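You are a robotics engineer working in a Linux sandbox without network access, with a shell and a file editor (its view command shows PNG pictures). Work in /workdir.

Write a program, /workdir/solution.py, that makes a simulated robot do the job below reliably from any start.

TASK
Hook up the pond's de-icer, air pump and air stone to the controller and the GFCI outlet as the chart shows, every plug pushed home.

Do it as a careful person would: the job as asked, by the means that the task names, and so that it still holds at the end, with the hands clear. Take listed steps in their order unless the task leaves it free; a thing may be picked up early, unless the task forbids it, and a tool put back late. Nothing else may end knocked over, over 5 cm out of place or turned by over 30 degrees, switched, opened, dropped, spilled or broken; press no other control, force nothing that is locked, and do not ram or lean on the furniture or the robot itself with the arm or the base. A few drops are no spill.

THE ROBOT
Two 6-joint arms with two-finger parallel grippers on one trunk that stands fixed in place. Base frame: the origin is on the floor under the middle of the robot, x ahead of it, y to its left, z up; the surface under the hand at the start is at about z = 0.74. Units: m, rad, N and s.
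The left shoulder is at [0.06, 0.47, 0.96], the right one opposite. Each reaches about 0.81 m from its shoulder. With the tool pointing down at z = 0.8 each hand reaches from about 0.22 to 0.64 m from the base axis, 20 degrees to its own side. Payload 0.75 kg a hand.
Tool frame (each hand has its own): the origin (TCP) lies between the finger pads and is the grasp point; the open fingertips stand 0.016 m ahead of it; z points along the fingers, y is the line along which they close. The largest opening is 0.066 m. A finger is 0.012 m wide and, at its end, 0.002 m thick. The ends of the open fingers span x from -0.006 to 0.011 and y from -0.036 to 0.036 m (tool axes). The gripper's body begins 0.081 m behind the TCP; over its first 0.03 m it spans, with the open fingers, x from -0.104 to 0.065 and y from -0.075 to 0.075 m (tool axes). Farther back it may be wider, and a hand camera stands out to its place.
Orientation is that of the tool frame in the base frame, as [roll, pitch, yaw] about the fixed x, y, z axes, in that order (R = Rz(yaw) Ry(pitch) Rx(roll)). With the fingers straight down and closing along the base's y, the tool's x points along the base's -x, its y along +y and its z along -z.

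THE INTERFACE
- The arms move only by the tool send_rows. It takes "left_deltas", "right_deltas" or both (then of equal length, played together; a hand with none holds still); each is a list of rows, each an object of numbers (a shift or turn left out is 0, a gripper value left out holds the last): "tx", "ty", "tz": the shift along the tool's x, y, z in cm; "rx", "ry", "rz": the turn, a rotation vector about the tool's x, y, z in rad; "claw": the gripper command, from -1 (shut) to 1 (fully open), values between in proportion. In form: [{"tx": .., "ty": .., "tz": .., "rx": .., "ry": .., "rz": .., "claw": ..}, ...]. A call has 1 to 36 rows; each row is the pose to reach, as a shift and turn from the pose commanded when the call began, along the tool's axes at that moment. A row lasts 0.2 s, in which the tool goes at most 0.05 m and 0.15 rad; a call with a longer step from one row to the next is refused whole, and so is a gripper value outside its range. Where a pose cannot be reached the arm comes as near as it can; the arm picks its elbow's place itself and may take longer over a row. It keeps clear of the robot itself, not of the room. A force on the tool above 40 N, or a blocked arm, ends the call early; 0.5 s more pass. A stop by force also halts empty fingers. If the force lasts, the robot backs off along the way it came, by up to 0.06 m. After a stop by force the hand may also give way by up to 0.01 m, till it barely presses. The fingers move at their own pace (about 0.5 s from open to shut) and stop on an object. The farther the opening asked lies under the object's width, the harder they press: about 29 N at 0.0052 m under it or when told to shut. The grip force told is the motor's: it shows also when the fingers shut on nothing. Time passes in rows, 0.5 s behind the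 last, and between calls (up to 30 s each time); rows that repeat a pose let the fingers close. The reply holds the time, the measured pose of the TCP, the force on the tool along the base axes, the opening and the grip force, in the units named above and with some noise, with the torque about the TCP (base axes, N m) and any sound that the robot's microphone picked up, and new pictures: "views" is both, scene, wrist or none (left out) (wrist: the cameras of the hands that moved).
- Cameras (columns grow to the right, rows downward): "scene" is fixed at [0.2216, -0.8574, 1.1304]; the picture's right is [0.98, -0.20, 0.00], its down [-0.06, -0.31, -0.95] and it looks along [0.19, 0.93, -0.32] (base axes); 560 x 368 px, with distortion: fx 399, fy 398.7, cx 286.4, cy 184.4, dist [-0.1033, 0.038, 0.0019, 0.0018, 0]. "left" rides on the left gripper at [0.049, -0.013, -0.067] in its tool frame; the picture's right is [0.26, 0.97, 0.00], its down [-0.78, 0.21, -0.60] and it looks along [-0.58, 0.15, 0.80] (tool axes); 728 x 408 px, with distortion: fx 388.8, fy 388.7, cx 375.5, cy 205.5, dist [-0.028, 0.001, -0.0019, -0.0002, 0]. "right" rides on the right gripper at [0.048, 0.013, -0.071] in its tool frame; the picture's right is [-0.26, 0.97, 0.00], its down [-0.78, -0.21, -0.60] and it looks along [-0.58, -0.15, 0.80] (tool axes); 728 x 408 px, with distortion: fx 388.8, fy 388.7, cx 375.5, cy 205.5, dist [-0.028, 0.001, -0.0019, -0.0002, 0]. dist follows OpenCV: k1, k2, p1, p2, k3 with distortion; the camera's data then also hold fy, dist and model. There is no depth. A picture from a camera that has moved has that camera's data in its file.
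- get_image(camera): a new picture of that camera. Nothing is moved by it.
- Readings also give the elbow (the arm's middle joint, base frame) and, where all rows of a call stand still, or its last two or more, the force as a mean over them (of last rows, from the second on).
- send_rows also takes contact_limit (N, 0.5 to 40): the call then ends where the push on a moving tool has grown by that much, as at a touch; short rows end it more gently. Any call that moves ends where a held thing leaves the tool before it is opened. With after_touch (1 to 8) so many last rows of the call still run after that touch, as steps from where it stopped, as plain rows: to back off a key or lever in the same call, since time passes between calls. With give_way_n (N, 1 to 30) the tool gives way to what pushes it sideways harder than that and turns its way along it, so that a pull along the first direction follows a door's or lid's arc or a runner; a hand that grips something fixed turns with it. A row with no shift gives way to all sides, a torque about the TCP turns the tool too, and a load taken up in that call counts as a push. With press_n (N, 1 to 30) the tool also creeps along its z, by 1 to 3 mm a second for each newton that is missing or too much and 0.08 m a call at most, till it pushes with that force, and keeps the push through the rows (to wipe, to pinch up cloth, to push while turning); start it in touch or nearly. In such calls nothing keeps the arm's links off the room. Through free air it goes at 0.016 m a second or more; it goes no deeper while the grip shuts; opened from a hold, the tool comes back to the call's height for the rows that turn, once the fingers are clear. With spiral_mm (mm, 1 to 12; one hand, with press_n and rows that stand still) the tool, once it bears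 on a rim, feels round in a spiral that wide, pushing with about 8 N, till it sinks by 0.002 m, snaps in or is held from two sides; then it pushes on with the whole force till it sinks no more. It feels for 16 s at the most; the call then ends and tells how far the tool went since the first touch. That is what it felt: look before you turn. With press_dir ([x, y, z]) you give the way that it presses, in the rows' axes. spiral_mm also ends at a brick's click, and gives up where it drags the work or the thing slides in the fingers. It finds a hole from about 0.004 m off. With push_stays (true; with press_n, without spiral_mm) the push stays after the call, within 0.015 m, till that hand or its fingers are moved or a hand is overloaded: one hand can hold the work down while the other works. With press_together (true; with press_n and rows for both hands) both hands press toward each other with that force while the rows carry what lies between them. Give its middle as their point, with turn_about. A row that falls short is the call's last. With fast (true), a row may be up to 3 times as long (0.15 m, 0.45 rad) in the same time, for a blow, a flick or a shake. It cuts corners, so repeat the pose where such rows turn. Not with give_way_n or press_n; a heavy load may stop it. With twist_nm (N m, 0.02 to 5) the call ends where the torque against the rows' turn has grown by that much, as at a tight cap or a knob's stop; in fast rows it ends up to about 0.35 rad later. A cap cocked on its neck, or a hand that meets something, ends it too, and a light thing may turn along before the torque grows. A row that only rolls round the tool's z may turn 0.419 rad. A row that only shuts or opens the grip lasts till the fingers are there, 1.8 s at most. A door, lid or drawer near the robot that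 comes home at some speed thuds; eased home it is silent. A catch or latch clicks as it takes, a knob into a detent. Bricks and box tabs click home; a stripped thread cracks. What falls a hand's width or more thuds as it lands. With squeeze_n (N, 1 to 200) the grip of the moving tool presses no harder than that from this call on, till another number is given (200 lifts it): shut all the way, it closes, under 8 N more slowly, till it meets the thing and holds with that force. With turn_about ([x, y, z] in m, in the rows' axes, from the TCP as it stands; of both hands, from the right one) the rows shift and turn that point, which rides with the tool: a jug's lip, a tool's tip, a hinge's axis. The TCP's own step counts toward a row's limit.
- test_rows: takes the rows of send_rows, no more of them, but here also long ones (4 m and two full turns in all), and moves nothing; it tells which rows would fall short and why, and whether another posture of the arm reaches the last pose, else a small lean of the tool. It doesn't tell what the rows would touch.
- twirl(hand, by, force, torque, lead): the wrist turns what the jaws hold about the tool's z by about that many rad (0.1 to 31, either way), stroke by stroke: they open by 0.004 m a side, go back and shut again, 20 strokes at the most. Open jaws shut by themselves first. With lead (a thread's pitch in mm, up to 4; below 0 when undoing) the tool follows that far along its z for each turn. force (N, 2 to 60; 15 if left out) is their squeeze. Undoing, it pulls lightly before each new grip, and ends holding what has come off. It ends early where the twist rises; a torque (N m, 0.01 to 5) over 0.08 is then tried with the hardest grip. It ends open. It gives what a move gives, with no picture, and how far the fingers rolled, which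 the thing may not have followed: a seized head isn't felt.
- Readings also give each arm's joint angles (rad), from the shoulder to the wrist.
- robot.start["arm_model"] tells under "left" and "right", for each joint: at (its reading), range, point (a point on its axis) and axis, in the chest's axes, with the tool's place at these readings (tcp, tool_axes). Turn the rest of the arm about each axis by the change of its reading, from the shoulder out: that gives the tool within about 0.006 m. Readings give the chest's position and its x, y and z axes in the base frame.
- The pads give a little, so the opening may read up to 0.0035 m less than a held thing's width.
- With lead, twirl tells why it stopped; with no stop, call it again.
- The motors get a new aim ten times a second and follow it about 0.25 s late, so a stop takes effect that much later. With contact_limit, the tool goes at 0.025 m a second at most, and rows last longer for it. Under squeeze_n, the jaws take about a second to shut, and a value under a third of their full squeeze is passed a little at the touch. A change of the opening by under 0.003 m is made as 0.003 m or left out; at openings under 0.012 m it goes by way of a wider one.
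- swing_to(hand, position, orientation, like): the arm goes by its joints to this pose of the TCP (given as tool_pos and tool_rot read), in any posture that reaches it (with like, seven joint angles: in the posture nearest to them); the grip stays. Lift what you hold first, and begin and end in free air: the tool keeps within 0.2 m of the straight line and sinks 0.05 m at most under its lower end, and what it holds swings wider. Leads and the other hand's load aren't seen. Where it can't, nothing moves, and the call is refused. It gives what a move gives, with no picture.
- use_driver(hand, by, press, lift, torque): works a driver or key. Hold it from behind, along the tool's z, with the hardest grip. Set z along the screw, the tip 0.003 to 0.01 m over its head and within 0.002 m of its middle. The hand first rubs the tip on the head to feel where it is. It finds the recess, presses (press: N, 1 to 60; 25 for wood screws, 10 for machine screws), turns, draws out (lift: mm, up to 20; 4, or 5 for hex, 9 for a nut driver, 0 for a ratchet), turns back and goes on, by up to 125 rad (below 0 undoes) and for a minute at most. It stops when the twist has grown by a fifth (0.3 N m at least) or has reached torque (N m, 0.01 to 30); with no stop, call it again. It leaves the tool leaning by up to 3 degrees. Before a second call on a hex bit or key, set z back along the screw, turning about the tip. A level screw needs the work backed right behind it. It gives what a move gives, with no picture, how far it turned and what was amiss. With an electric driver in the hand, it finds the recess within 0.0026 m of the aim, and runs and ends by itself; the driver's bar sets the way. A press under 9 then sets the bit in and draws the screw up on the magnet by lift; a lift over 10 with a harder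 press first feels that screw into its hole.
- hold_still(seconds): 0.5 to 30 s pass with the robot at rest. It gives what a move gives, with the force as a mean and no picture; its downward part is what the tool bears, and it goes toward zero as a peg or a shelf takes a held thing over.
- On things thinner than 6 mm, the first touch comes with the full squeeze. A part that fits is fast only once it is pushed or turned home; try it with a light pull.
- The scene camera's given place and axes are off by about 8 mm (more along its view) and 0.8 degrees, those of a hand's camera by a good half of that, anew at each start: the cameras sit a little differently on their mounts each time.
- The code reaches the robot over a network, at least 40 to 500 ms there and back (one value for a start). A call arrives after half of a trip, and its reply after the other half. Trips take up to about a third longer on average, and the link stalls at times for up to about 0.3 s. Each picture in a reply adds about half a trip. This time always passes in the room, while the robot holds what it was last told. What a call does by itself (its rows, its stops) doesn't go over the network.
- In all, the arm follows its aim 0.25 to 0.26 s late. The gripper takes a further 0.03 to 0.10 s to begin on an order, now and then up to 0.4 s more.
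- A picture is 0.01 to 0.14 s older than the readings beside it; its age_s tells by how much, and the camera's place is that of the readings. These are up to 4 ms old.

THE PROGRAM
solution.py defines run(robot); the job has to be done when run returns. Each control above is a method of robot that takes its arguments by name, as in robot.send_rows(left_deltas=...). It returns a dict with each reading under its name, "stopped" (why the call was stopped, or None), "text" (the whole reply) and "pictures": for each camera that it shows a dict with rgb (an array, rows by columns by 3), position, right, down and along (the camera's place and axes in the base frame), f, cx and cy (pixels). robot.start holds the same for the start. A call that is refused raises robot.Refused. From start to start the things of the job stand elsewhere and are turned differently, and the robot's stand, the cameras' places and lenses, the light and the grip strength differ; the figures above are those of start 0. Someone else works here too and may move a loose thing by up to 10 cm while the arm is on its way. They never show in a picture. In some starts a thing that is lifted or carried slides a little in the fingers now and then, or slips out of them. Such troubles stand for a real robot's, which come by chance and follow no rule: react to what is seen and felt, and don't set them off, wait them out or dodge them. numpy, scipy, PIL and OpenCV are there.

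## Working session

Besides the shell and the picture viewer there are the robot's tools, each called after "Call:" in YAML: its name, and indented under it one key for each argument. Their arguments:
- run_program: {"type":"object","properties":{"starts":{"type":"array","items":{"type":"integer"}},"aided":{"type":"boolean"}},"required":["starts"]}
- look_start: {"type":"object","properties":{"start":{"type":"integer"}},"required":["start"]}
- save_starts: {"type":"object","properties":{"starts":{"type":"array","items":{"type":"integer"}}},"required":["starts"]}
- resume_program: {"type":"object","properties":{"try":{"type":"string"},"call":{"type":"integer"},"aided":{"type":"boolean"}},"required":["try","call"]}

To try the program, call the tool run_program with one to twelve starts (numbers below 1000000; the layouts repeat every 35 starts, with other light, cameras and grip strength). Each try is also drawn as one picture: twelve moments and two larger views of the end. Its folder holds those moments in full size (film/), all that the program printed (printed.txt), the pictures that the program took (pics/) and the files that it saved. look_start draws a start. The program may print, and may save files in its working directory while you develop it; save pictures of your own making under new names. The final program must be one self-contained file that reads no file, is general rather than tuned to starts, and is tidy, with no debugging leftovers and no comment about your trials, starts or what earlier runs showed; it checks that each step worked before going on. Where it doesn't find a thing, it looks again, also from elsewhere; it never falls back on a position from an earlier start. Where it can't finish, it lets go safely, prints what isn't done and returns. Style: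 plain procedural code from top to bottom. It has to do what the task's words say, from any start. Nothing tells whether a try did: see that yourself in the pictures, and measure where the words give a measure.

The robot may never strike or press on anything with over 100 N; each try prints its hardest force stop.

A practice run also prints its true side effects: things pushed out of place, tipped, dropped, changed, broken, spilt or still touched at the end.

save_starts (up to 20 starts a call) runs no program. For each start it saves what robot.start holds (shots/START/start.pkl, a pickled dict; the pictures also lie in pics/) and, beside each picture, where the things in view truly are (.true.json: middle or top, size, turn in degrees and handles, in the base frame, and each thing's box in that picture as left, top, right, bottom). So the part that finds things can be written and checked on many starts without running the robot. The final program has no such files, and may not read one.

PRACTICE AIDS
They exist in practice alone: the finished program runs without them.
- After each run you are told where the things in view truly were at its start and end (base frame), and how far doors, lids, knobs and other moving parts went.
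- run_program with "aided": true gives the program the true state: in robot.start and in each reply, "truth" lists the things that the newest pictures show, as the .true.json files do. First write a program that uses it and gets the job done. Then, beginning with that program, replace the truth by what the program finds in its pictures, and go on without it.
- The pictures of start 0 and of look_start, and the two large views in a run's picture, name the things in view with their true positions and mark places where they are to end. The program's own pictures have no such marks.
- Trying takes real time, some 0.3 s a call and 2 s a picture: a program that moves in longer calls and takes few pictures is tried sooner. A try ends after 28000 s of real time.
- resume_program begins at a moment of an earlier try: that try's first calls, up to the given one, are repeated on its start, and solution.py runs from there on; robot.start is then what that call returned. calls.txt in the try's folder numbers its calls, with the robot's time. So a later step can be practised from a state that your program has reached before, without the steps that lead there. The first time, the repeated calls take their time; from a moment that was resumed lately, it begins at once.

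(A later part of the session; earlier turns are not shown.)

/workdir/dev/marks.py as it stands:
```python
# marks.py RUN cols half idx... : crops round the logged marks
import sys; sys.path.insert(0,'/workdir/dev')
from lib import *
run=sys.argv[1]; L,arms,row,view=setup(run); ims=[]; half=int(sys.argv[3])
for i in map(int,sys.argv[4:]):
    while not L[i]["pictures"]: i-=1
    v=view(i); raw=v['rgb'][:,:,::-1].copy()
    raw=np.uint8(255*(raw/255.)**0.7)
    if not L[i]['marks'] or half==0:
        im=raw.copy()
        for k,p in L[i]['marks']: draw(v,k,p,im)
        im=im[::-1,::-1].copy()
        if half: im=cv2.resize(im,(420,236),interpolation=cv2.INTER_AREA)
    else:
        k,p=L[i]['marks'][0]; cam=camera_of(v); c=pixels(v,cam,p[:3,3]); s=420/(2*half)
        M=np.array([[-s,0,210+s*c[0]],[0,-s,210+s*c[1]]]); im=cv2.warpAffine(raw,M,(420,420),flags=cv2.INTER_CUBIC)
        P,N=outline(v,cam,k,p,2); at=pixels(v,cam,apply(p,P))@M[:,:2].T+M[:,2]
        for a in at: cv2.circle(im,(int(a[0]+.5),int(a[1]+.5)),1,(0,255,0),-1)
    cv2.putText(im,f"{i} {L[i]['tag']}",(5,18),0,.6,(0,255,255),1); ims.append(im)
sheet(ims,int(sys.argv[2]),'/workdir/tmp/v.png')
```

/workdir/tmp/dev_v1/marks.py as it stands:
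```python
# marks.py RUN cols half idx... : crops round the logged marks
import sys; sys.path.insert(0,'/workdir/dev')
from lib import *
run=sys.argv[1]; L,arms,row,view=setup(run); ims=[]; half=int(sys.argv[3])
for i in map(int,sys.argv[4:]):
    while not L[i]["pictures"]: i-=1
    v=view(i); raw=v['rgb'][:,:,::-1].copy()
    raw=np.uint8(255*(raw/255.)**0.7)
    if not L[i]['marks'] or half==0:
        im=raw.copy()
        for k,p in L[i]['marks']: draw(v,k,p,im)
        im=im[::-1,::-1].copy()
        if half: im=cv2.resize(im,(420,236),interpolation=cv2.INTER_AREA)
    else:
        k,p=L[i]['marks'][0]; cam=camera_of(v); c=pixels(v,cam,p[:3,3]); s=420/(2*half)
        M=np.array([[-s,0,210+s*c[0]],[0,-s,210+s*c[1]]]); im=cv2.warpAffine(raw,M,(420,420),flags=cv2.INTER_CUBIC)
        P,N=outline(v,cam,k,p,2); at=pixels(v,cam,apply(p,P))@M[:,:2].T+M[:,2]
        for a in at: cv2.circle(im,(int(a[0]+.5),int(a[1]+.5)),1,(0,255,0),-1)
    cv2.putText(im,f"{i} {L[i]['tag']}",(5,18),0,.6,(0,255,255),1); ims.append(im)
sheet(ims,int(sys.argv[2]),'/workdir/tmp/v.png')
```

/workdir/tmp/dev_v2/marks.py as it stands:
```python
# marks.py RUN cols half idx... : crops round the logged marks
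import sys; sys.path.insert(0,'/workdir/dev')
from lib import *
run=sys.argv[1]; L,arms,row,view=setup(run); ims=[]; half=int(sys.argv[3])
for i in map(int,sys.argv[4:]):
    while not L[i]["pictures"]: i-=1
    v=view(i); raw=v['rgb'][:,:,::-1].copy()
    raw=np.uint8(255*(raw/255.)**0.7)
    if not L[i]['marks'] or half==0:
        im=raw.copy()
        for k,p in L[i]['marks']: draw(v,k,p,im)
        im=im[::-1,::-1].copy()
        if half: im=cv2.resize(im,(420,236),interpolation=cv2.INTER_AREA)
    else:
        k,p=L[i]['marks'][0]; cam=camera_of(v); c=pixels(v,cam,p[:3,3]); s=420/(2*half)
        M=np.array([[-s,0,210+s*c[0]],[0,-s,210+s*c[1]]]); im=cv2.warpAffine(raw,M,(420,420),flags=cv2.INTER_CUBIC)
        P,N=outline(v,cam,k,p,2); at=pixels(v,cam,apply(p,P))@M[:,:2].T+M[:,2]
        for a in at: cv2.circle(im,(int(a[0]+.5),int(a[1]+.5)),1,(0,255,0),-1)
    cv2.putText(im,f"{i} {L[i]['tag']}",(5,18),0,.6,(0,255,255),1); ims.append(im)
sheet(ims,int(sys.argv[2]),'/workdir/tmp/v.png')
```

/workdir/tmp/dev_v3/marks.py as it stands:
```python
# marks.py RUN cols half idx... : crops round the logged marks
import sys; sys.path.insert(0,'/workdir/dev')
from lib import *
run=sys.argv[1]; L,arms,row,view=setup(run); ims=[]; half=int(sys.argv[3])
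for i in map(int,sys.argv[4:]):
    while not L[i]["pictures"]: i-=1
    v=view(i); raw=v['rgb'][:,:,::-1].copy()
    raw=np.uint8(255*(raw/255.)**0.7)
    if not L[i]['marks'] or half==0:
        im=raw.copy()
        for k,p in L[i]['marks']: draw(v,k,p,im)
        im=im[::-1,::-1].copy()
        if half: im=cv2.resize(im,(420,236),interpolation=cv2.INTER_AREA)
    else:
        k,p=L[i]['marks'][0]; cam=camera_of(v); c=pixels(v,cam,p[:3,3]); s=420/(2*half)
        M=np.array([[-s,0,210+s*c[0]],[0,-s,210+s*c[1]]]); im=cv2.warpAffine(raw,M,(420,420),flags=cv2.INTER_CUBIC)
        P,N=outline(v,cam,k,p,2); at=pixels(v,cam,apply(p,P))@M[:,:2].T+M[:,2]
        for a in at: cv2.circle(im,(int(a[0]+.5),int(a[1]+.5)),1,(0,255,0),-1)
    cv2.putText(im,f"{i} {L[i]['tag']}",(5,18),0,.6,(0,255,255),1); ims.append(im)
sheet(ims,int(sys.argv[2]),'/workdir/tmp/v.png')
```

```bash
cd /workdir; OMP_NUM_THREADS=1 python3 dev/marks.py 014_start11 2 0 542 550 552 554 565 567 571 593
```

```text
(no output)
```

View /workdir/tmp/v.png

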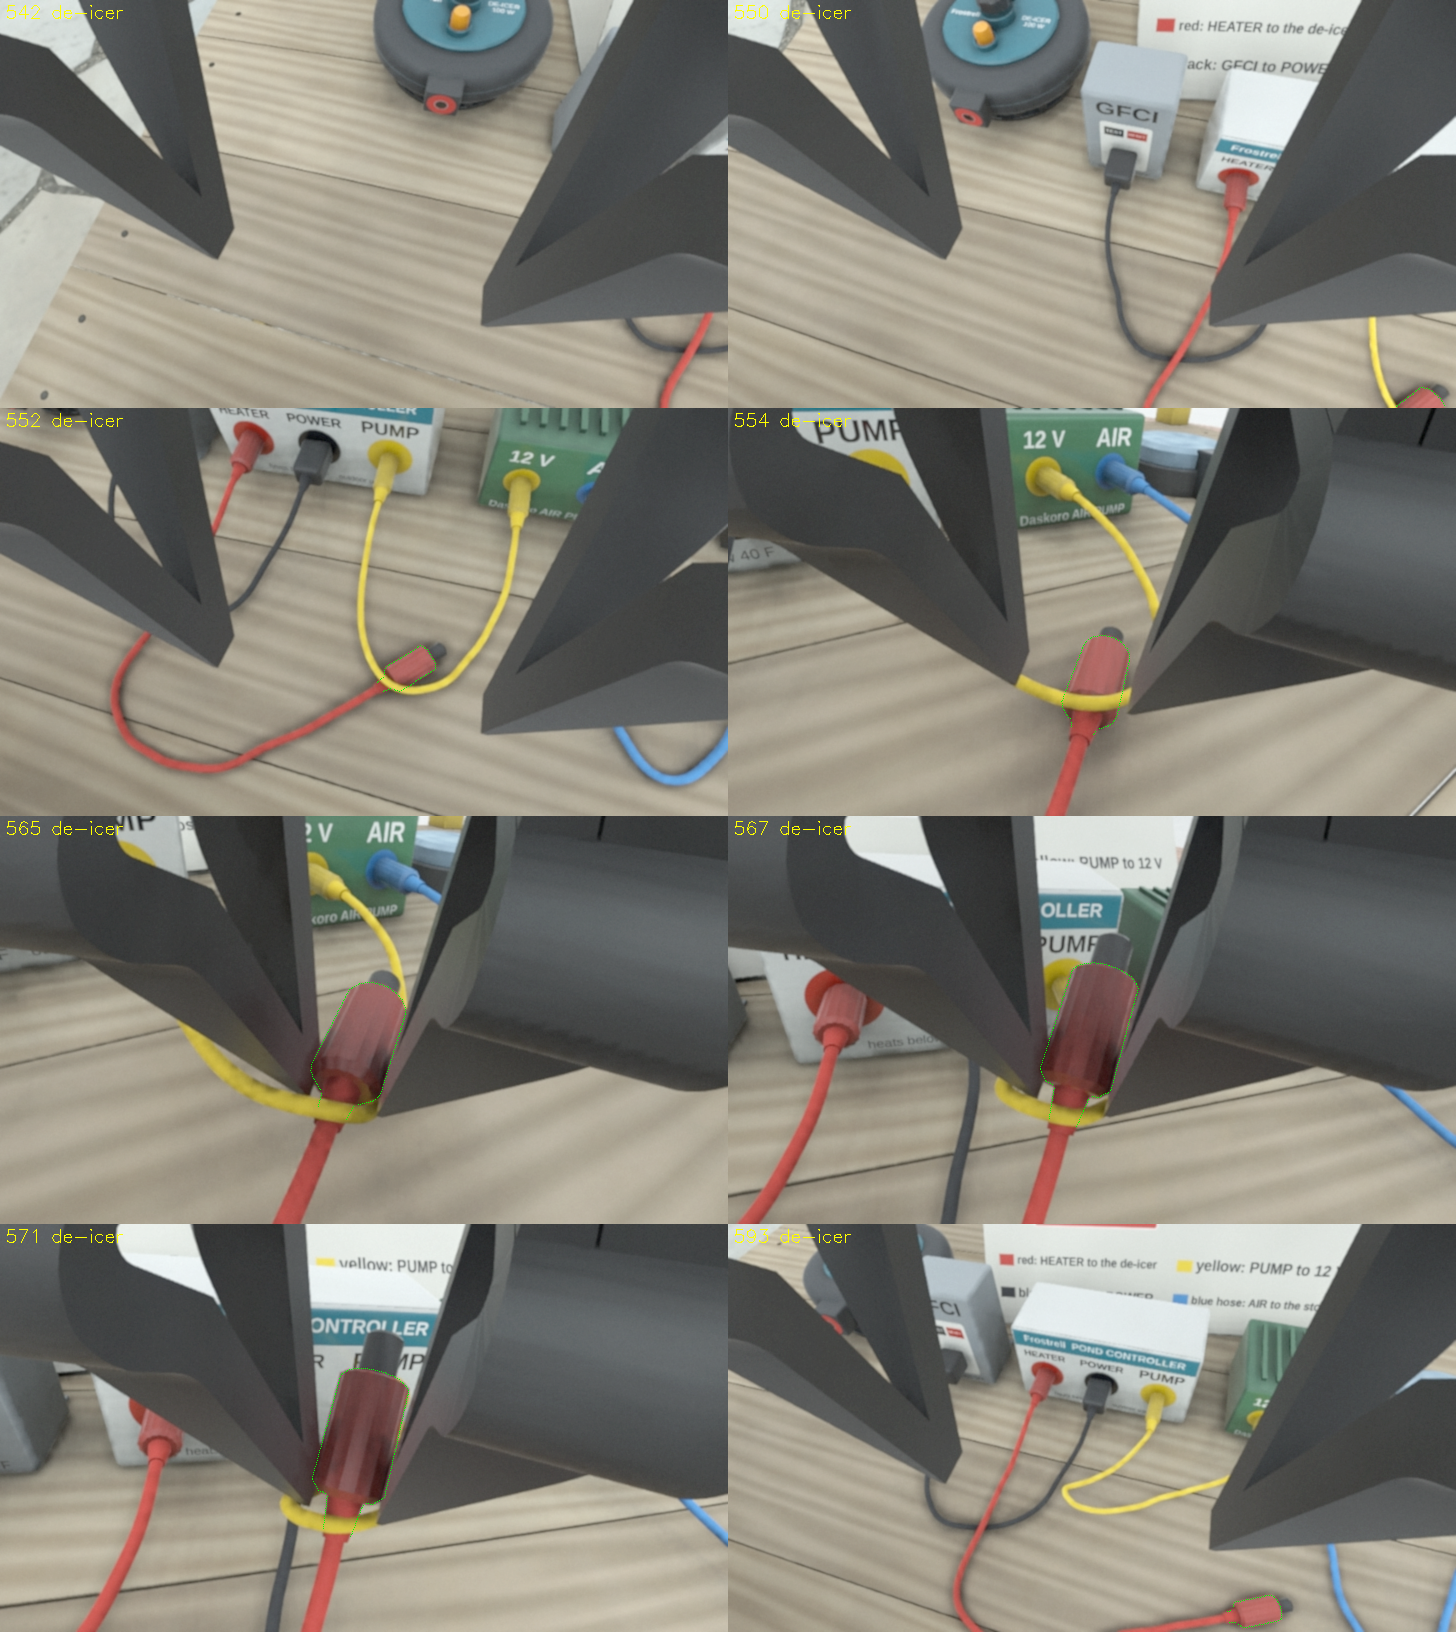

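```bash
cd /workdir; awk '$1>=405 && $1<=800' runs/014_start6/notes.txt | cut -c1-200; head -12 runs/014_start6/notes.txt | cut -c1-150; grep == runs/014_start6/notes.txt
```

```text
 407   sees right ['0.97 [361.6   3.4 747.8] h-102 p0.0', '0.97 [361.6   3.4 747.8] h-102 p0.0']
 407   direct 9.1 left tilt35 lean0  c1.7
 410   hover 0.92 [362.2   4.8 747.3] h-103 p-0.4 moved [ 0.5  1.4 -0.3]
 419   creep (-10.2,-0.4,-0.3) (-4.7,0.1,-0.4) (-1.9,0.6,0.2) (1.1,-0.4,-0.3) (2.0,0.8,0.4) (2.3,1.4,0.7)
 420   grip 0.0208
 422   in hand [ 2.9 -0.   9.7] tilt33.4 yaw0.1 0.58(-2.0,0.0,2.3) 0.97(9.0,-10.0,20.5) share0.74
 425   in hand [3.3 0.  9.6] tilt34.6 yaw-0.2 0.85(-1.0,0.0,0.0) 0.93(6.0,-5.0,-3.4) share0.88
 425   aim [ 1.  -1.1]
 435   creep (-5.6,-0.0,-0.0) (-4.1,-0.5,-0.9) (-2.6,-0.3,-0.2) (-0.1,-0.1,0.1) (0.4,-0.3,0.0) (0.2,-0.5,-0.1)
 438   drive 2:-11.3 4:-11.1 6:-11.1 end (-11.1,-0.4,-0.8) F (-6.8,-1.3,5.2) 
 441   in hand [ 3.4 -0.   9.4] tilt35.3 yaw-0.2 0.89(-1.0,0.0,0.0) 0.96(4.0,-3.0,-3.4) share0.95
 441   aim [ 1.1 -1.1]
 451   creep (-5.2,0.3,-0.3) (-4.3,-0.6,0.6) (-1.6,0.2,-0.5) (-0.2,-0.6,-0.3) (-0.1,-1.0,-0.5) (0.1,-1.0,-1.1)
 454   drive 2:-11.5 4:-11.4 6:-11.2 end (-11.2,-0.2,-2.5) F (-9.6,2.8,2.4) 
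 457   in hand [ 3.7 -0.1  8.6] tilt31.8 yaw-0.0 0.89(0.0,0.0,-2.3) 0.96(2.0,-2.0,-3.4) share0.95
 457   rest 8.4 left   c0.0 [379.5   1.7 747.6] h0 p0.0
 464   creep (-8.2,3.5,-1.9) (-5.5,3.1,-0.9) (-2.1,-1.2,-0.3) (-1.3,-0.6,-0.1) (-0.3,-0.5,-0.1) (-0.2,-0.8,-0.0)
 466   put down
 469   sees left ['0.59 [365.9 -47.2 747.7] h-60 p-0.0', '0.59 [365.9 -47.2 747.7] h-60 p-0.0']
 472   sees right ['0.92 [369.2 -54.  747.5] h-62 p0.0', '0.92 [369.1 -54.  747.5] h-62 p0.0']
 472   direct 10.6 left tilt35 lean-10  c3.3
 475   hover 0.75 [367.5 -52.2 747.5] h-62 p-0.0 moved [-1.6  1.7 -0.1]
 484   creep (-10.0,-0.7,0.2) (-4.4,0.7,-0.2) (-1.4,0.7,-0.3) (1.1,0.7,1.0) (1.8,0.8,2.3) (2.3,1.0,2.8)
 485   grip 0.0208
 487   in hand [ 3.5 -0.   9.8] tilt34.1 yaw-0.0 0.68(-2.0,0.0,2.3) 0.97(4.0,-6.0,20.5) share0.93
 489   in hand [3.9 0.  9.4] tilt35.6 yaw-0.1 0.92(-2.0,0.0,0.0) 0.96(5.0,-4.0,-3.4) share1.00
 489   aim [ 0.7 -1.1]
 499   creep (-5.9,0.1,0.1) (-4.5,-0.9,-0.3) (-1.8,0.0,-0.1) (-0.1,-0.2,-0.7) (0.1,-0.1,-0.8) (0.1,-0.1,-0.8)
 502   drive 2:-11.7 4:-11.7 6:-11.2 end (-11.2,0.1,-2.6) F (-3.9,-4.9,5.1) 
 505   in hand [ 4.2 -0.   8.5] tilt32.2 yaw-0.0 0.89(-1.0,0.0,-2.3) 0.96(5.0,-3.0,-6.8) share0.95
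 505   rest 8.4 left   c0.0 [379.5   1.7 747.6] h0 p0.0
 512   creep (-9.5,3.4,-2.1) (-4.3,3.3,-2.0) (-1.8,0.5,-0.5) (-0.4,0.3,-0.4) (-0.4,-0.8,0.4) (-0.3,-1.2,0.5)
 514   put down
 517   sees left ['0.64 [367.1 -47.5 747.7] h-56 p-0.0', '0.61 [365.6 -45.2 747.7] h-55 p0.0']
 520   sees right ['0.92 [368.6 -51.2 747.5] h-59 p0.0', '0.92 [368.6 -51.2 747.5] h-59 p0.0']
 520   direct 10.9 left tilt35 lean15  c3.6
 523   hover 0.74 [368.3 -50.1 748.1] h-60 p0.4 moved [-0.3  1.1  0.5]
 532   creep (-9.4,-0.6,-0.1) (-5.3,1.0,-0.3) (-1.5,-0.5,0.3) (1.0,-0.6,1.4) (2.0,-0.6,2.7) (2.4,-0.8,3.5)
 533   grip 0.0208
 535   in hand [ 5.6 -0.   9.2] tilt34.6 yaw-0.0 0.71(-2.0,0.0,2.3) 0.97(6.0,-9.0,17.1) share0.90
 537   in hand [ 6.3 -0.1  9.2] tilt31.0 yaw-0.3 0.96(-2.0,0.0,-2.3) 1.00(3.0,-4.0,-6.8) share0.84
 537   rest 8.4 left   c0.0 [379.5   1.7 747.6] h0 p0.0
 543   creep (-8.0,3.4,-1.7) (-4.8,3.3,-1.4) (-2.5,1.1,-0.5) (-2.3,0.1,0.1) (-2.3,-0.3,0.4)
 545   put down
 548   sees left ['0.68 [369.8 -41.9 747.7] h-55 p-0.0', '0.68 [369.8 -41.9 747.7] h-55 p-0.0']
 551   sees right ['0.93 [371.5 -44.4 747.4] h-55 p0.0', '0.93 [371.5 -44.4 747.4] h-54 p0.0']
 551   direct 10.4 left tilt35 lean10  c3.1
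 554   hover 0.84 [371.5 -43.4 747.5] h-57 p-0.2 moved [ 0.   1.  -0.1]
 563   creep (-9.3,0.1,-1.4) (-5.4,0.2,-0.2) (-1.3,0.2,-0.7) (1.6,-0.9,1.8) (1.9,-0.9,2.1) (2.5,-1.1,2.8)
 564   grip 0.0208
 566   in hand [ 4.1 -0.   8.9] tilt32.1 yaw-0.0 0.70(-2.0,0.0,2.3) 0.97(12.0,-10.0,17.1) share0.74
 568   in hand [ 4.6 -0.   8.9] tilt35.0 yaw-0.1 0.92(-2.0,0.0,2.3) 0.99(6.0,-5.0,-3.4) share0.94
 568   aim [ 0.9 -0.9]
 578   creep (-5.5,-0.9,-0.4) (-3.9,-0.2,-0.2) (-1.9,0.4,0.1) (-0.4,-0.6,0.5) (-0.1,-0.7,-0.6) (-0.1,-0.6,-0.8)
 581   drive 2:-11.7 4:-11.6 6:-11.0 end (-11.0,0.3,-1.3) F (-12.4,6.4,4.9) 
 584   in hand [ 4.7 -0.   8.4] tilt34.1 yaw-0.1 0.92(-1.0,0.0,0.0) 0.98(5.0,-3.0,-3.4) share0.96
 584   aim [ 1.1 -0.9]
 594   creep (-5.4,-0.2,0.5) (-4.4,-0.5,0.2) (-1.9,-0.3,0.0) (-0.8,-0.2,-0.6) (-0.3,-0.7,-0.9) (-0.3,-0.7,-1.0)
 597   drive 2:-11.7 4:-11.8 6:-11.7 end (-11.7,-0.5,-0.8) F (-7.3,-1.5,3.5) 
 600   in hand [ 4.9 -0.   8.1] tilt34.3 yaw-0.0 0.92(-1.0,0.0,-2.3) 0.96(6.0,-4.0,-3.4) share0.95
 600   aim [ 1. -1.]
 610   creep (-6.2,-1.0,-0.3) (-3.8,-0.7,0.1) (-2.3,0.1,-0.0) (-0.9,-0.4,-0.8) (-0.6,-0.6,-1.5) (-0.5,-0.6,-1.5)
 613   drive 2:-12.2 4:-12.1 6:-11.4 end (-11.4,0.0,-0.3) F (-5.3,-2.8,3.5) 
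 616   in hand [ 4.9 -0.1  8.1] tilt35.3 yaw-0.0 0.92(-1.0,0.0,0.0) 0.96(5.0,-3.0,-3.4) share0.97
 616   aim [ 1.  -0.9]
 626   creep (-5.5,-0.5,0.1) (-4.1,-0.1,-0.5) (-2.8,-0.8,0.1) (-0.6,-0.1,-0.1) (-0.2,-0.4,0.0) (-0.1,-0.5,-0.2)
 630   drive 2:-11.9 4:-11.8 6:-10.1 6:-9.9 end (-9.9,0.7,-1.8) F (-9.6,5.0,1.0) 
 635   drive 8:-8.1 8:-7.9 10:-7.3 12:-7.4 14:-7.0 end (-7.0,0.7,-2.0) F (-19.5,5.0,4.2) 
 642   gap POWER 7.8 1.00(-6.0,0.0,0.0) share0.77
 648   creep (-16.4,-6.4,-8.3) (-8.7,-1.3,-1.3) (-5.6,0.1,-0.4) (-2.7,0.7,0.3) (0.4,0.5,0.3)
 649   grip 0.0067
 655   drive 8:-9.2 10:-8.7 12:-7.5 12:-7.2 14:-5.8 14:-3.2 end (-3.2,1.4,0.7) F (-15.8,-2.1,1.0) SNAP
 659 == GFCI t=819.2
 663   sees left []
 665   sees left []
 667   sees left []
 669   sees left []
 671   sees left []
 673   sees left []
 676   sees right []
 678   sees right []
 680   sees right []
 682   sees right []
 696   DRAG None {'red': 773, 'yellow': 686, 'blue': 597, 'black': 740} ('left', array([421.5, 210.9, 755.6]), array([-100.,  -80.,    0.]))
 708   creep (-5.3,1.0,1.6) (-0.6,0.3,0.7) (2.1,-0.8,0.5) (3.3,-1.1,-0.1) (3.4,-0.9,-0.2) (3.5,-0.7,-0.2)
 709   grip 0.0026
 710    !! {'stopped': 'stopped in row 18 (left hand): the arm was blocked; the commanded pose is now the measured one'}
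 714    !! {'stopped': 'stopped in row 2 (left hand): the force on the tool passed its limit at 56 N (the readings are from after the stop); the commanded pose is now the measured one'}
 717   sees left ['0.62 [442.  238.8 750.4] h43 p0.0', '0.62 [442.  238.8 750.4] h43 p0.0']
 719   sees left []
 721   sees left ['0.63 [441.5 238.2 750.5] h45 p-0.0', '0.63 [441.4 238.2 750.5] h45 p-0.0']
 723   sees left []
 725   sees left []
 727   sees left []
 729   sees left []
 731   sees left ['0.56 [440.1 237.6 750.5] h43 p-0.0', '0.56 [440.  237.6 750.5] h43 p-0.0']
 734   sees right []
 736   sees right []
 738   sees right []
 740   sees right []
 740   direct 3.5 left tilt20 lean0  c0.0
 743   hover 0.99 [440.9 238.7 750.1] h45 p-0.1 moved [-0.6  0.5 -0.5]
 752   creep (-9.3,1.1,-0.7) (-3.4,2.2,-0.4) (-0.7,1.2,0.1) (1.7,0.4,-0.1) (1.8,-0.2,-0.0) (2.1,-0.7,-0.0)
 753   grip 0.0246
 755   in hand [ 0.1 -0.2  6.5] tilt20.3 yaw-0.4 0.89(0.0,0.0,-2.3) 0.96(6.0,-6.0,-13.7) share0.86
 757   in hand [ 0.5 -0.3 11. ] tilt31.0 yaw-0.2 0.50(-2.0,0.0,-2.3) 0.99(6.0,-10.0,3.4) share0.93
 757   aim [0. 0.]
 767   creep (-8.5,26.8,-6.6) (-10.5,9.7,-0.9) (-6.4,1.7,5.9) (-3.6,0.5,2.9) (0.5,0.4,1.8) (0.8,0.3,1.7)
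 773   drive 2:-19.0 4:-16.1 4:-14.9 4:-14.9 6:-13.7 6:-13.1 end (-13.1,2.4,1.7) F (-14.1,11.8,4.3) 
 778   drive 8:-11.9 8:-11.6 10:-11.1 12:-10.9 14:-10.4 end (-10.4,2.4,1.3) F (-22.3,9.8,2.7) 
 783   gap GFCI 9.9 0.89(-8.0,0.0,0.0) share0.78
 788   creep (-17.5,4.9,-7.7) (-7.4,3.0,-2.0) (-4.3,2.8,-1.3) (-0.7,2.2,-1.1)
 789   grip 0.0061
  44 cal [554.5   2.6 738.6] h0 p0.0 [17, 27] [(array([ 0.3,  0.6, -0.5, -2.2,  1.2, -0.6]), array([ 56. ,  -9.7, -77. ])), (array([ 2.1,  0.2,  0.1, 
  44   loose HEATER [435.5  -1.6 746.8] h-95 p-0.1
  44   loose de-icer [433.7 426.7 747.2] h88 p-0.1
  44   loose POWER [366.8   3.  747.7] h-107 p0.0
  44   loose GFCI [482.  351.3 750.7] h76 p-0.0
  44   loose PUMP [485.4  38.6 744.7] h90 p-0.0
  44   loose 12 V [ 486.2 -291.7  744.5] h-90 p-0.0
  44   loose AIR [ 411.8 -139.6  746. ] h103 p-0.0
  44   loose stone [ 485.5 -469.2  745.6] h-78 p-0.0
  44 == PUMP t=56.6
  46   sees left ['1.00 [484.7  39.8 745.3] h90 p0.0', '1.00 [484.7  39.8 745.3] h90 p0.0']
  46   direct 6.1 right tilt25 lean-15  c1.6
  44 == PUMP t=56.6
 103 == 12 V t=143.7
 163 == HEATER t=211.8
 232 == de-icer t=299.9
 295 == AIR t=372.9
 361 == stone t=450.8
 404 == POWER t=500.3
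 659 == GFCI t=819.2
```

```bash
cd /workdir; OMP_NUM_THREADS=1 python3 dev/marks.py 014_start6 2 0 407 425 469 663 665 717 743 757
```

```text
(no output)
```

View /workdir/tmp/v.png

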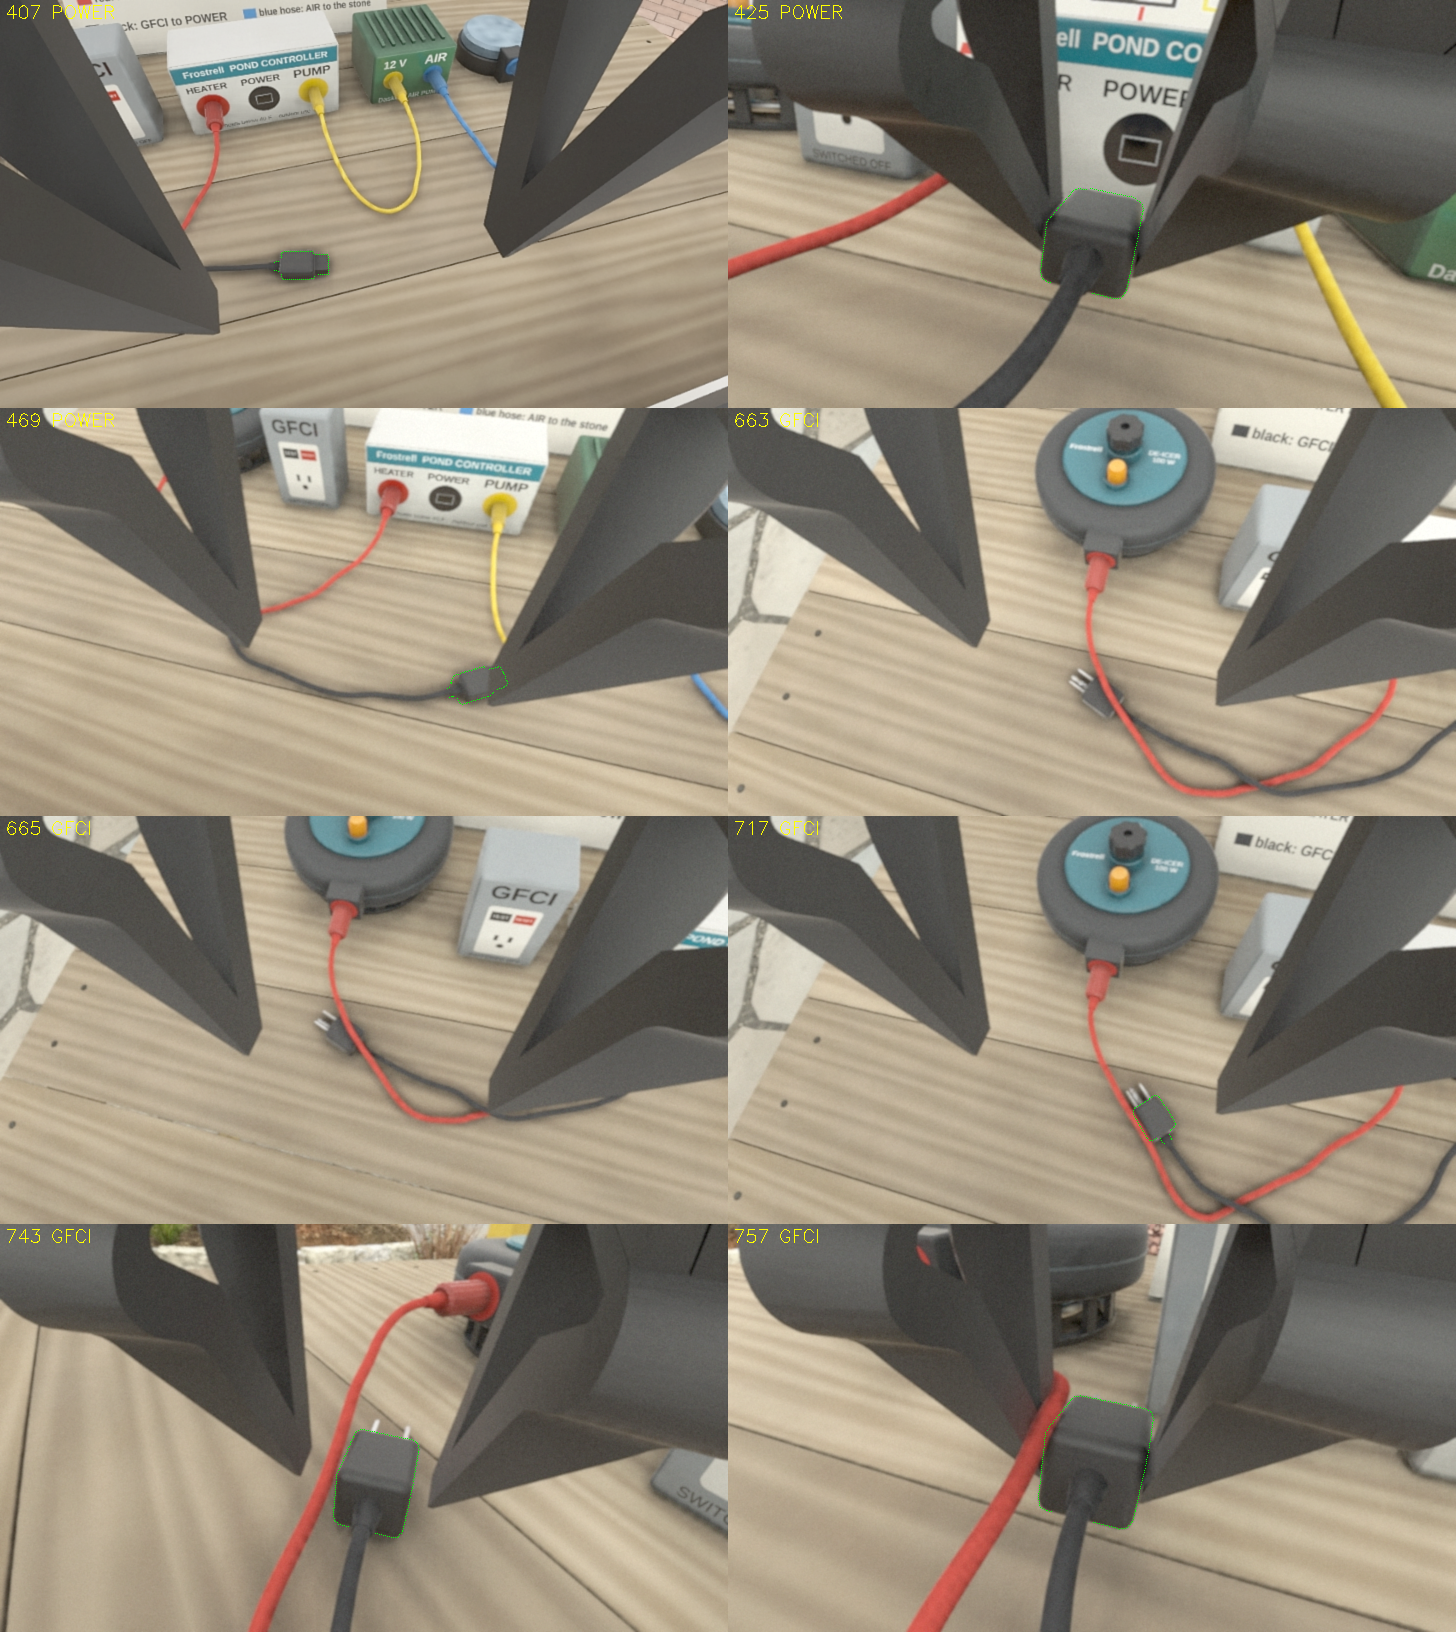

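```bash
cd /workdir; head -10 runs/014_start8/notes.txt | cut -c1-150; grep == runs/014_start8/notes.txt; awk '$1>=455 && $1<=925' runs/014_start8/notes.txt | grep -v 'sees.*\[\]' | cut -c1-170;  OMP_NUM_THREADS=1 python3 dev/marks.py 014_start8 2 0 478 505 625 637 645 700 862 905
```

```text
  44 cal [506.5  46.9 742.9] h-0 p0.0 [21, 19] [(array([ 0. , -0.2, -0.4,  0.7, -0.3,  2.4]), array([ 44.4, -16.6, -68.5])), (array([ 0.3,  0. , -0.4,
  44   loose HEATER [253.4 -48.9 751.1] h-106 p-0.0
  44   loose de-icer [379.1 364.5 751.2] h73 p-0.1
  44   loose POWER [425.2 129.9 752.1] h-98 p0.0
  44   loose GFCI [477.6 492.4 755.1] h83 p0.0
  44   loose PUMP [461.4 -46.  749.1] h84 p-0.0
  44   loose 12 V [ 426.2 -373.9  749.2] h-96 p-0.0
  44   loose AIR [277.2  63.2 750.8] h109 p-0.0
  44   loose stone [ 389.  -258.6  750.3] h-71 p-0.0
  44 == PUMP t=66.4
  44 == PUMP t=66.4
  84 == 12 V t=136.7
 142 == POWER t=215.8
 254 == GFCI t=362.5
 300 == AIR t=423.4
 414 == stone t=580.8
 475 == HEATER t=664.6
 606 == de-icer t=859.3
 458   gap stone 3.4 1.00(-2.0,0.0,-3.4) share0.89
 464   creep (-17.5,-1.7,-5.6) (-9.3,1.3,-0.4) (-5.3,-1.0,-0.7) (-2.0,-0.1,-0.3) (-0.1,-0.2,-0.3)
 465   grip 0.007
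 471   drive 8:-4.5 10:-4.3 12:-4.4 14:-3.7 16:-3.7 18:-0.9 end (-0.9,0.0,0.6) F (-20.1,-3.1,1.5) SNAP
 475 == HEATER t=664.6
 478   sees right ['1.00 [ 361.7 -159.   751.5] h162 p0.1', '1.00 [ 361.7 -159.   751.5] h162 p0.1']
 478   direct inf left tilt-10 lean35  c15.2
 478   rest 4.7 right tilt20 lean0  c0.0 [281.9 103.7 751.9] h40 p0.0
 480   hover 0.76 [ 358.  -155.3  753.1] h171 p-0.3 moved [-3.8  3.7  1.2]
 490   creep (-4.9,-0.5,-0.5) (-1.2,-0.6,-0.0) (1.6,-0.3,-0.6) (4.0,0.4,0.3) (4.1,0.1,0.2) (4.0,0.1,0.2)
 491   grip 0.0168
 493   in hand [-0.9 -0.2  6.9] tilt37.1 yaw-4.2 0.66(2.0,0.0,2.3) 0.88(1.0,2.0,17.1) share0.80
 498    !! {'right hand out of reach, approached as far as the arm can': "row 1 (row 1: the arm would meet the robot's body; short by 0.004 m and 0.0 rad)"}
 498   creep (-4.7,-4.6,-4.2) (-6.3,-1.7,0.3) (-6.2,-1.4,0.4)
 500    !! {'right hand out of reach, approached as far as the arm can': "row 3 (row 3: the arm would meet the robot's body; short by 0.018 m and 0.0 rad)"}
 500   put down
 505   sees left ['1.00 [429.3  88.9 751.3] h67 p-0.1', '1.00 [429.3  88.9 751.3] h67 p-0.1']
 505   direct 3.9 left tilt20 lean-5  c0.2
 507   hover 1.00 [427.8  95.5 747.5] h52 p-1.1 moved [-1.5  6.5 -4.4]
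 514   creep (-19.1,1.8,-0.4) (-19.0,-1.6,-0.5) (-16.7,-4.4,1.3) (-12.2,-3.1,1.7) (-6.8,-1.9,0.5) (-2.7,-1.5,0.7)
 515   grip 0.0165
 517   in hand [0.7 0.2 8.7] tilt30.1 yaw0.4 0.80(1.0,0.0,2.3) 0.95(-2.0,3.0,13.7) share0.79
 519   in hand [0.6 0.2 8.8] tilt29.8 yaw0.2 0.84(-2.0,0.0,0.0) 0.88(-3.0,2.0,-0.0) share0.77
 519   aim [-0.3  1.4]
 529   creep (-7.1,-0.3,-0.5) (-4.7,-0.3,-0.7) (-2.2,-0.7,-0.5) (0.2,-0.7,0.2) (0.9,-1.2,-0.3) (1.1,-2.0,-0.6)
 532   drive 2:-10.9 4:-10.9 6:-10.6 end (-10.6,-2.5,-0.3) F (-8.6,-0.9,2.6) 
 535   in hand [0.7 0.3 8.7] tilt29.3 yaw-0.0 0.84(-1.0,0.0,0.0) 0.89(-1.0,1.0,-3.4) share0.73
 535   aim [ 0.2 -0.1]
 547   creep (-2.0,0.1,-0.6) (-0.2,-0.9,0.2) (1.3,0.2,0.2) (2.6,0.1,-0.8) (3.3,0.4,-0.5) (3.8,0.1,-0.6)
 550   drive 2:-8.0 4:-7.5 6:-7.0 end (-7.0,-0.0,0.6) F (-12.2,5.6,3.4) 
 555   drive 8:-5.4 8:-5.0 10:-4.8 12:-4.3 14:-3.8 end (-3.8,-0.3,0.6) F (-19.5,4.8,2.0) 
 560   gap HEATER 3.4 1.00(-2.0,0.0,-3.4) share0.80
 566   creep (-16.2,3.0,-7.6) (-9.5,0.6,-0.9) (-7.0,0.3,-0.9) (-1.7,0.5,-0.3) (0.4,-0.8,0.1)
 567   grip 0.007
 579    !! {'stopped': 'stopped in row 5 (left hand): the arm was blocked; the commanded pose is now the measured one'}
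 580    !! {'stopped': 'stopped in row 10 (left hand): the arm was blocked; the commanded pose is now the measured one'}
 580   drive 8:-6.4 10:-6.4 12:-6.2 14:-6.3 16:-5.9 18:-6.0 20:-5.9 22:-5.8 24:-5.8 26:-5.6 28:-5.7 30:-5.7 32:-5.0 end (-5.0,-2.2,0.8) F (0.0,0.8,2.9) 
 588   gap HEATER 2.6 1.00(-2.0,0.0,-3.4) share0.83
 594   creep (-18.1,2.5,-7.6) (-8.2,1.9,-1.5) (-5.4,-0.7,0.0) (-1.5,-0.2,0.6) (-0.1,0.5,-0.1)
 595   grip 0.007
 602   drive 8:-5.0 10:-5.0 12:-4.7 14:-4.6 16:-4.5 18:-4.2 20:-2.2 end (-2.2,-1.3,-0.1) F (-20.1,2.3,0.6) SNAP
 606 == de-icer t=859.3
 646   DRAG None {'red': 516, 'yellow': 678, 'blue': 664, 'black': 430} ('right', array([218.2,  33.4, 760.2]), array([ 80., -40.,   0.]))
 656   creep (-15.0,-1.6,-0.2) (-7.4,-1.1,0.6) (-1.8,-0.0,0.9) (1.2,0.5,0.4) (1.7,0.0,0.2) (1.5,-0.3,-0.1)
 657   grip 0.0029
 701   DRAG None {'red': 540, 'yellow': 679, 'blue': 664, 'black': 435} ('right', array([228.5, -19.6, 759.4]), array([80., 40.,  0.]))
 710   creep (-14.7,2.3,-0.3) (-10.8,0.6,-0.8) (-5.4,0.2,0.4) (-1.0,0.8,-0.1) (0.1,0.0,-0.3) (0.3,-0.8,-0.1)
 711   grip 0.0029
 755   DRAG None {'red': 580, 'yellow': 683, 'blue': 665, 'black': 431} ('right', array([227.6, -20.2, 759.4]), array([80., 40.,  0.]))
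 764   creep (-14.3,1.3,-0.2) (-9.6,1.3,-0.9) (-4.2,1.2,0.1) (-0.9,0.5,0.5) (0.2,-0.1,0.2) (0.2,-0.6,0.2)
 765   grip 0.0026
 809   DRAG None {'red': 565, 'yellow': 675, 'blue': 667, 'black': 451} ('right', array([228.9, -17.5, 759.4]), array([80., 40.,  0.]))
 818   creep (-14.9,1.4,-0.4) (-9.9,0.5,-0.4) (-4.8,0.4,0.1) (-1.3,0.1,-1.0) (-0.3,-0.3,-1.0) (-0.2,-1.1,-0.5)
 819   grip 0.0029
 863   DRAG None {'red': 584, 'yellow': 684, 'blue': 674, 'black': 453} ('right', array([225.7, -11.1, 759.4]), array([80., 60.,  0.]))
 872   creep (-15.8,-0.2,-1.1) (-9.3,-0.1,0.3) (-5.2,0.1,0.4) (-1.6,0.3,-0.6) (0.4,-1.0,0.2) (0.7,-1.8,0.6)
 873   grip 0.0026
 888   sees left ['0.61 [198.3  50.5 751.2] h120 p0.0']
 896   sees left ['0.99 [196.2  53.3 751.1] h120 p-0.0', '0.99 [196.2  53.3 751.1] h120 p-0.0']
 896   direct 4.3 left tilt15 lean25  c3.0
 898   hover 1.00 [196.4  53.8 749.3] h120 p-0.2 moved [ 0.2  0.5 -2.6]
 905   creep (-19.1,-1.7,0.7) (-15.5,-1.0,-0.1) (-12.6,0.9,-0.8) (-9.6,1.4,-1.1) (-5.0,1.3,-0.3) (-2.0,1.8,-0.8)
 906   grip 0.0165
 908   in hand [-0.4  0.3 18.6] tilt10.7 yaw-0.3 0.81(-2.0,0.0,2.3) 0.98(-0.0,-3.0,3.4) share0.77
 911   in hand [-0.5  0.3 18.9] tilt10.2 yaw-0.2 0.99(-1.0,0.0,-2.3) 1.00(-2.0,2.0,3.4) share0.79
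 911   aim [0.3 0.8]
 924   creep (0.3,-0.5,0.4) (1.8,-0.3,-0.0) (2.5,0.0,-0.2) (3.5,-0.2,-0.2) (5.7,-0.3,-1.5) (6.1,-0.2,-1.5)
```

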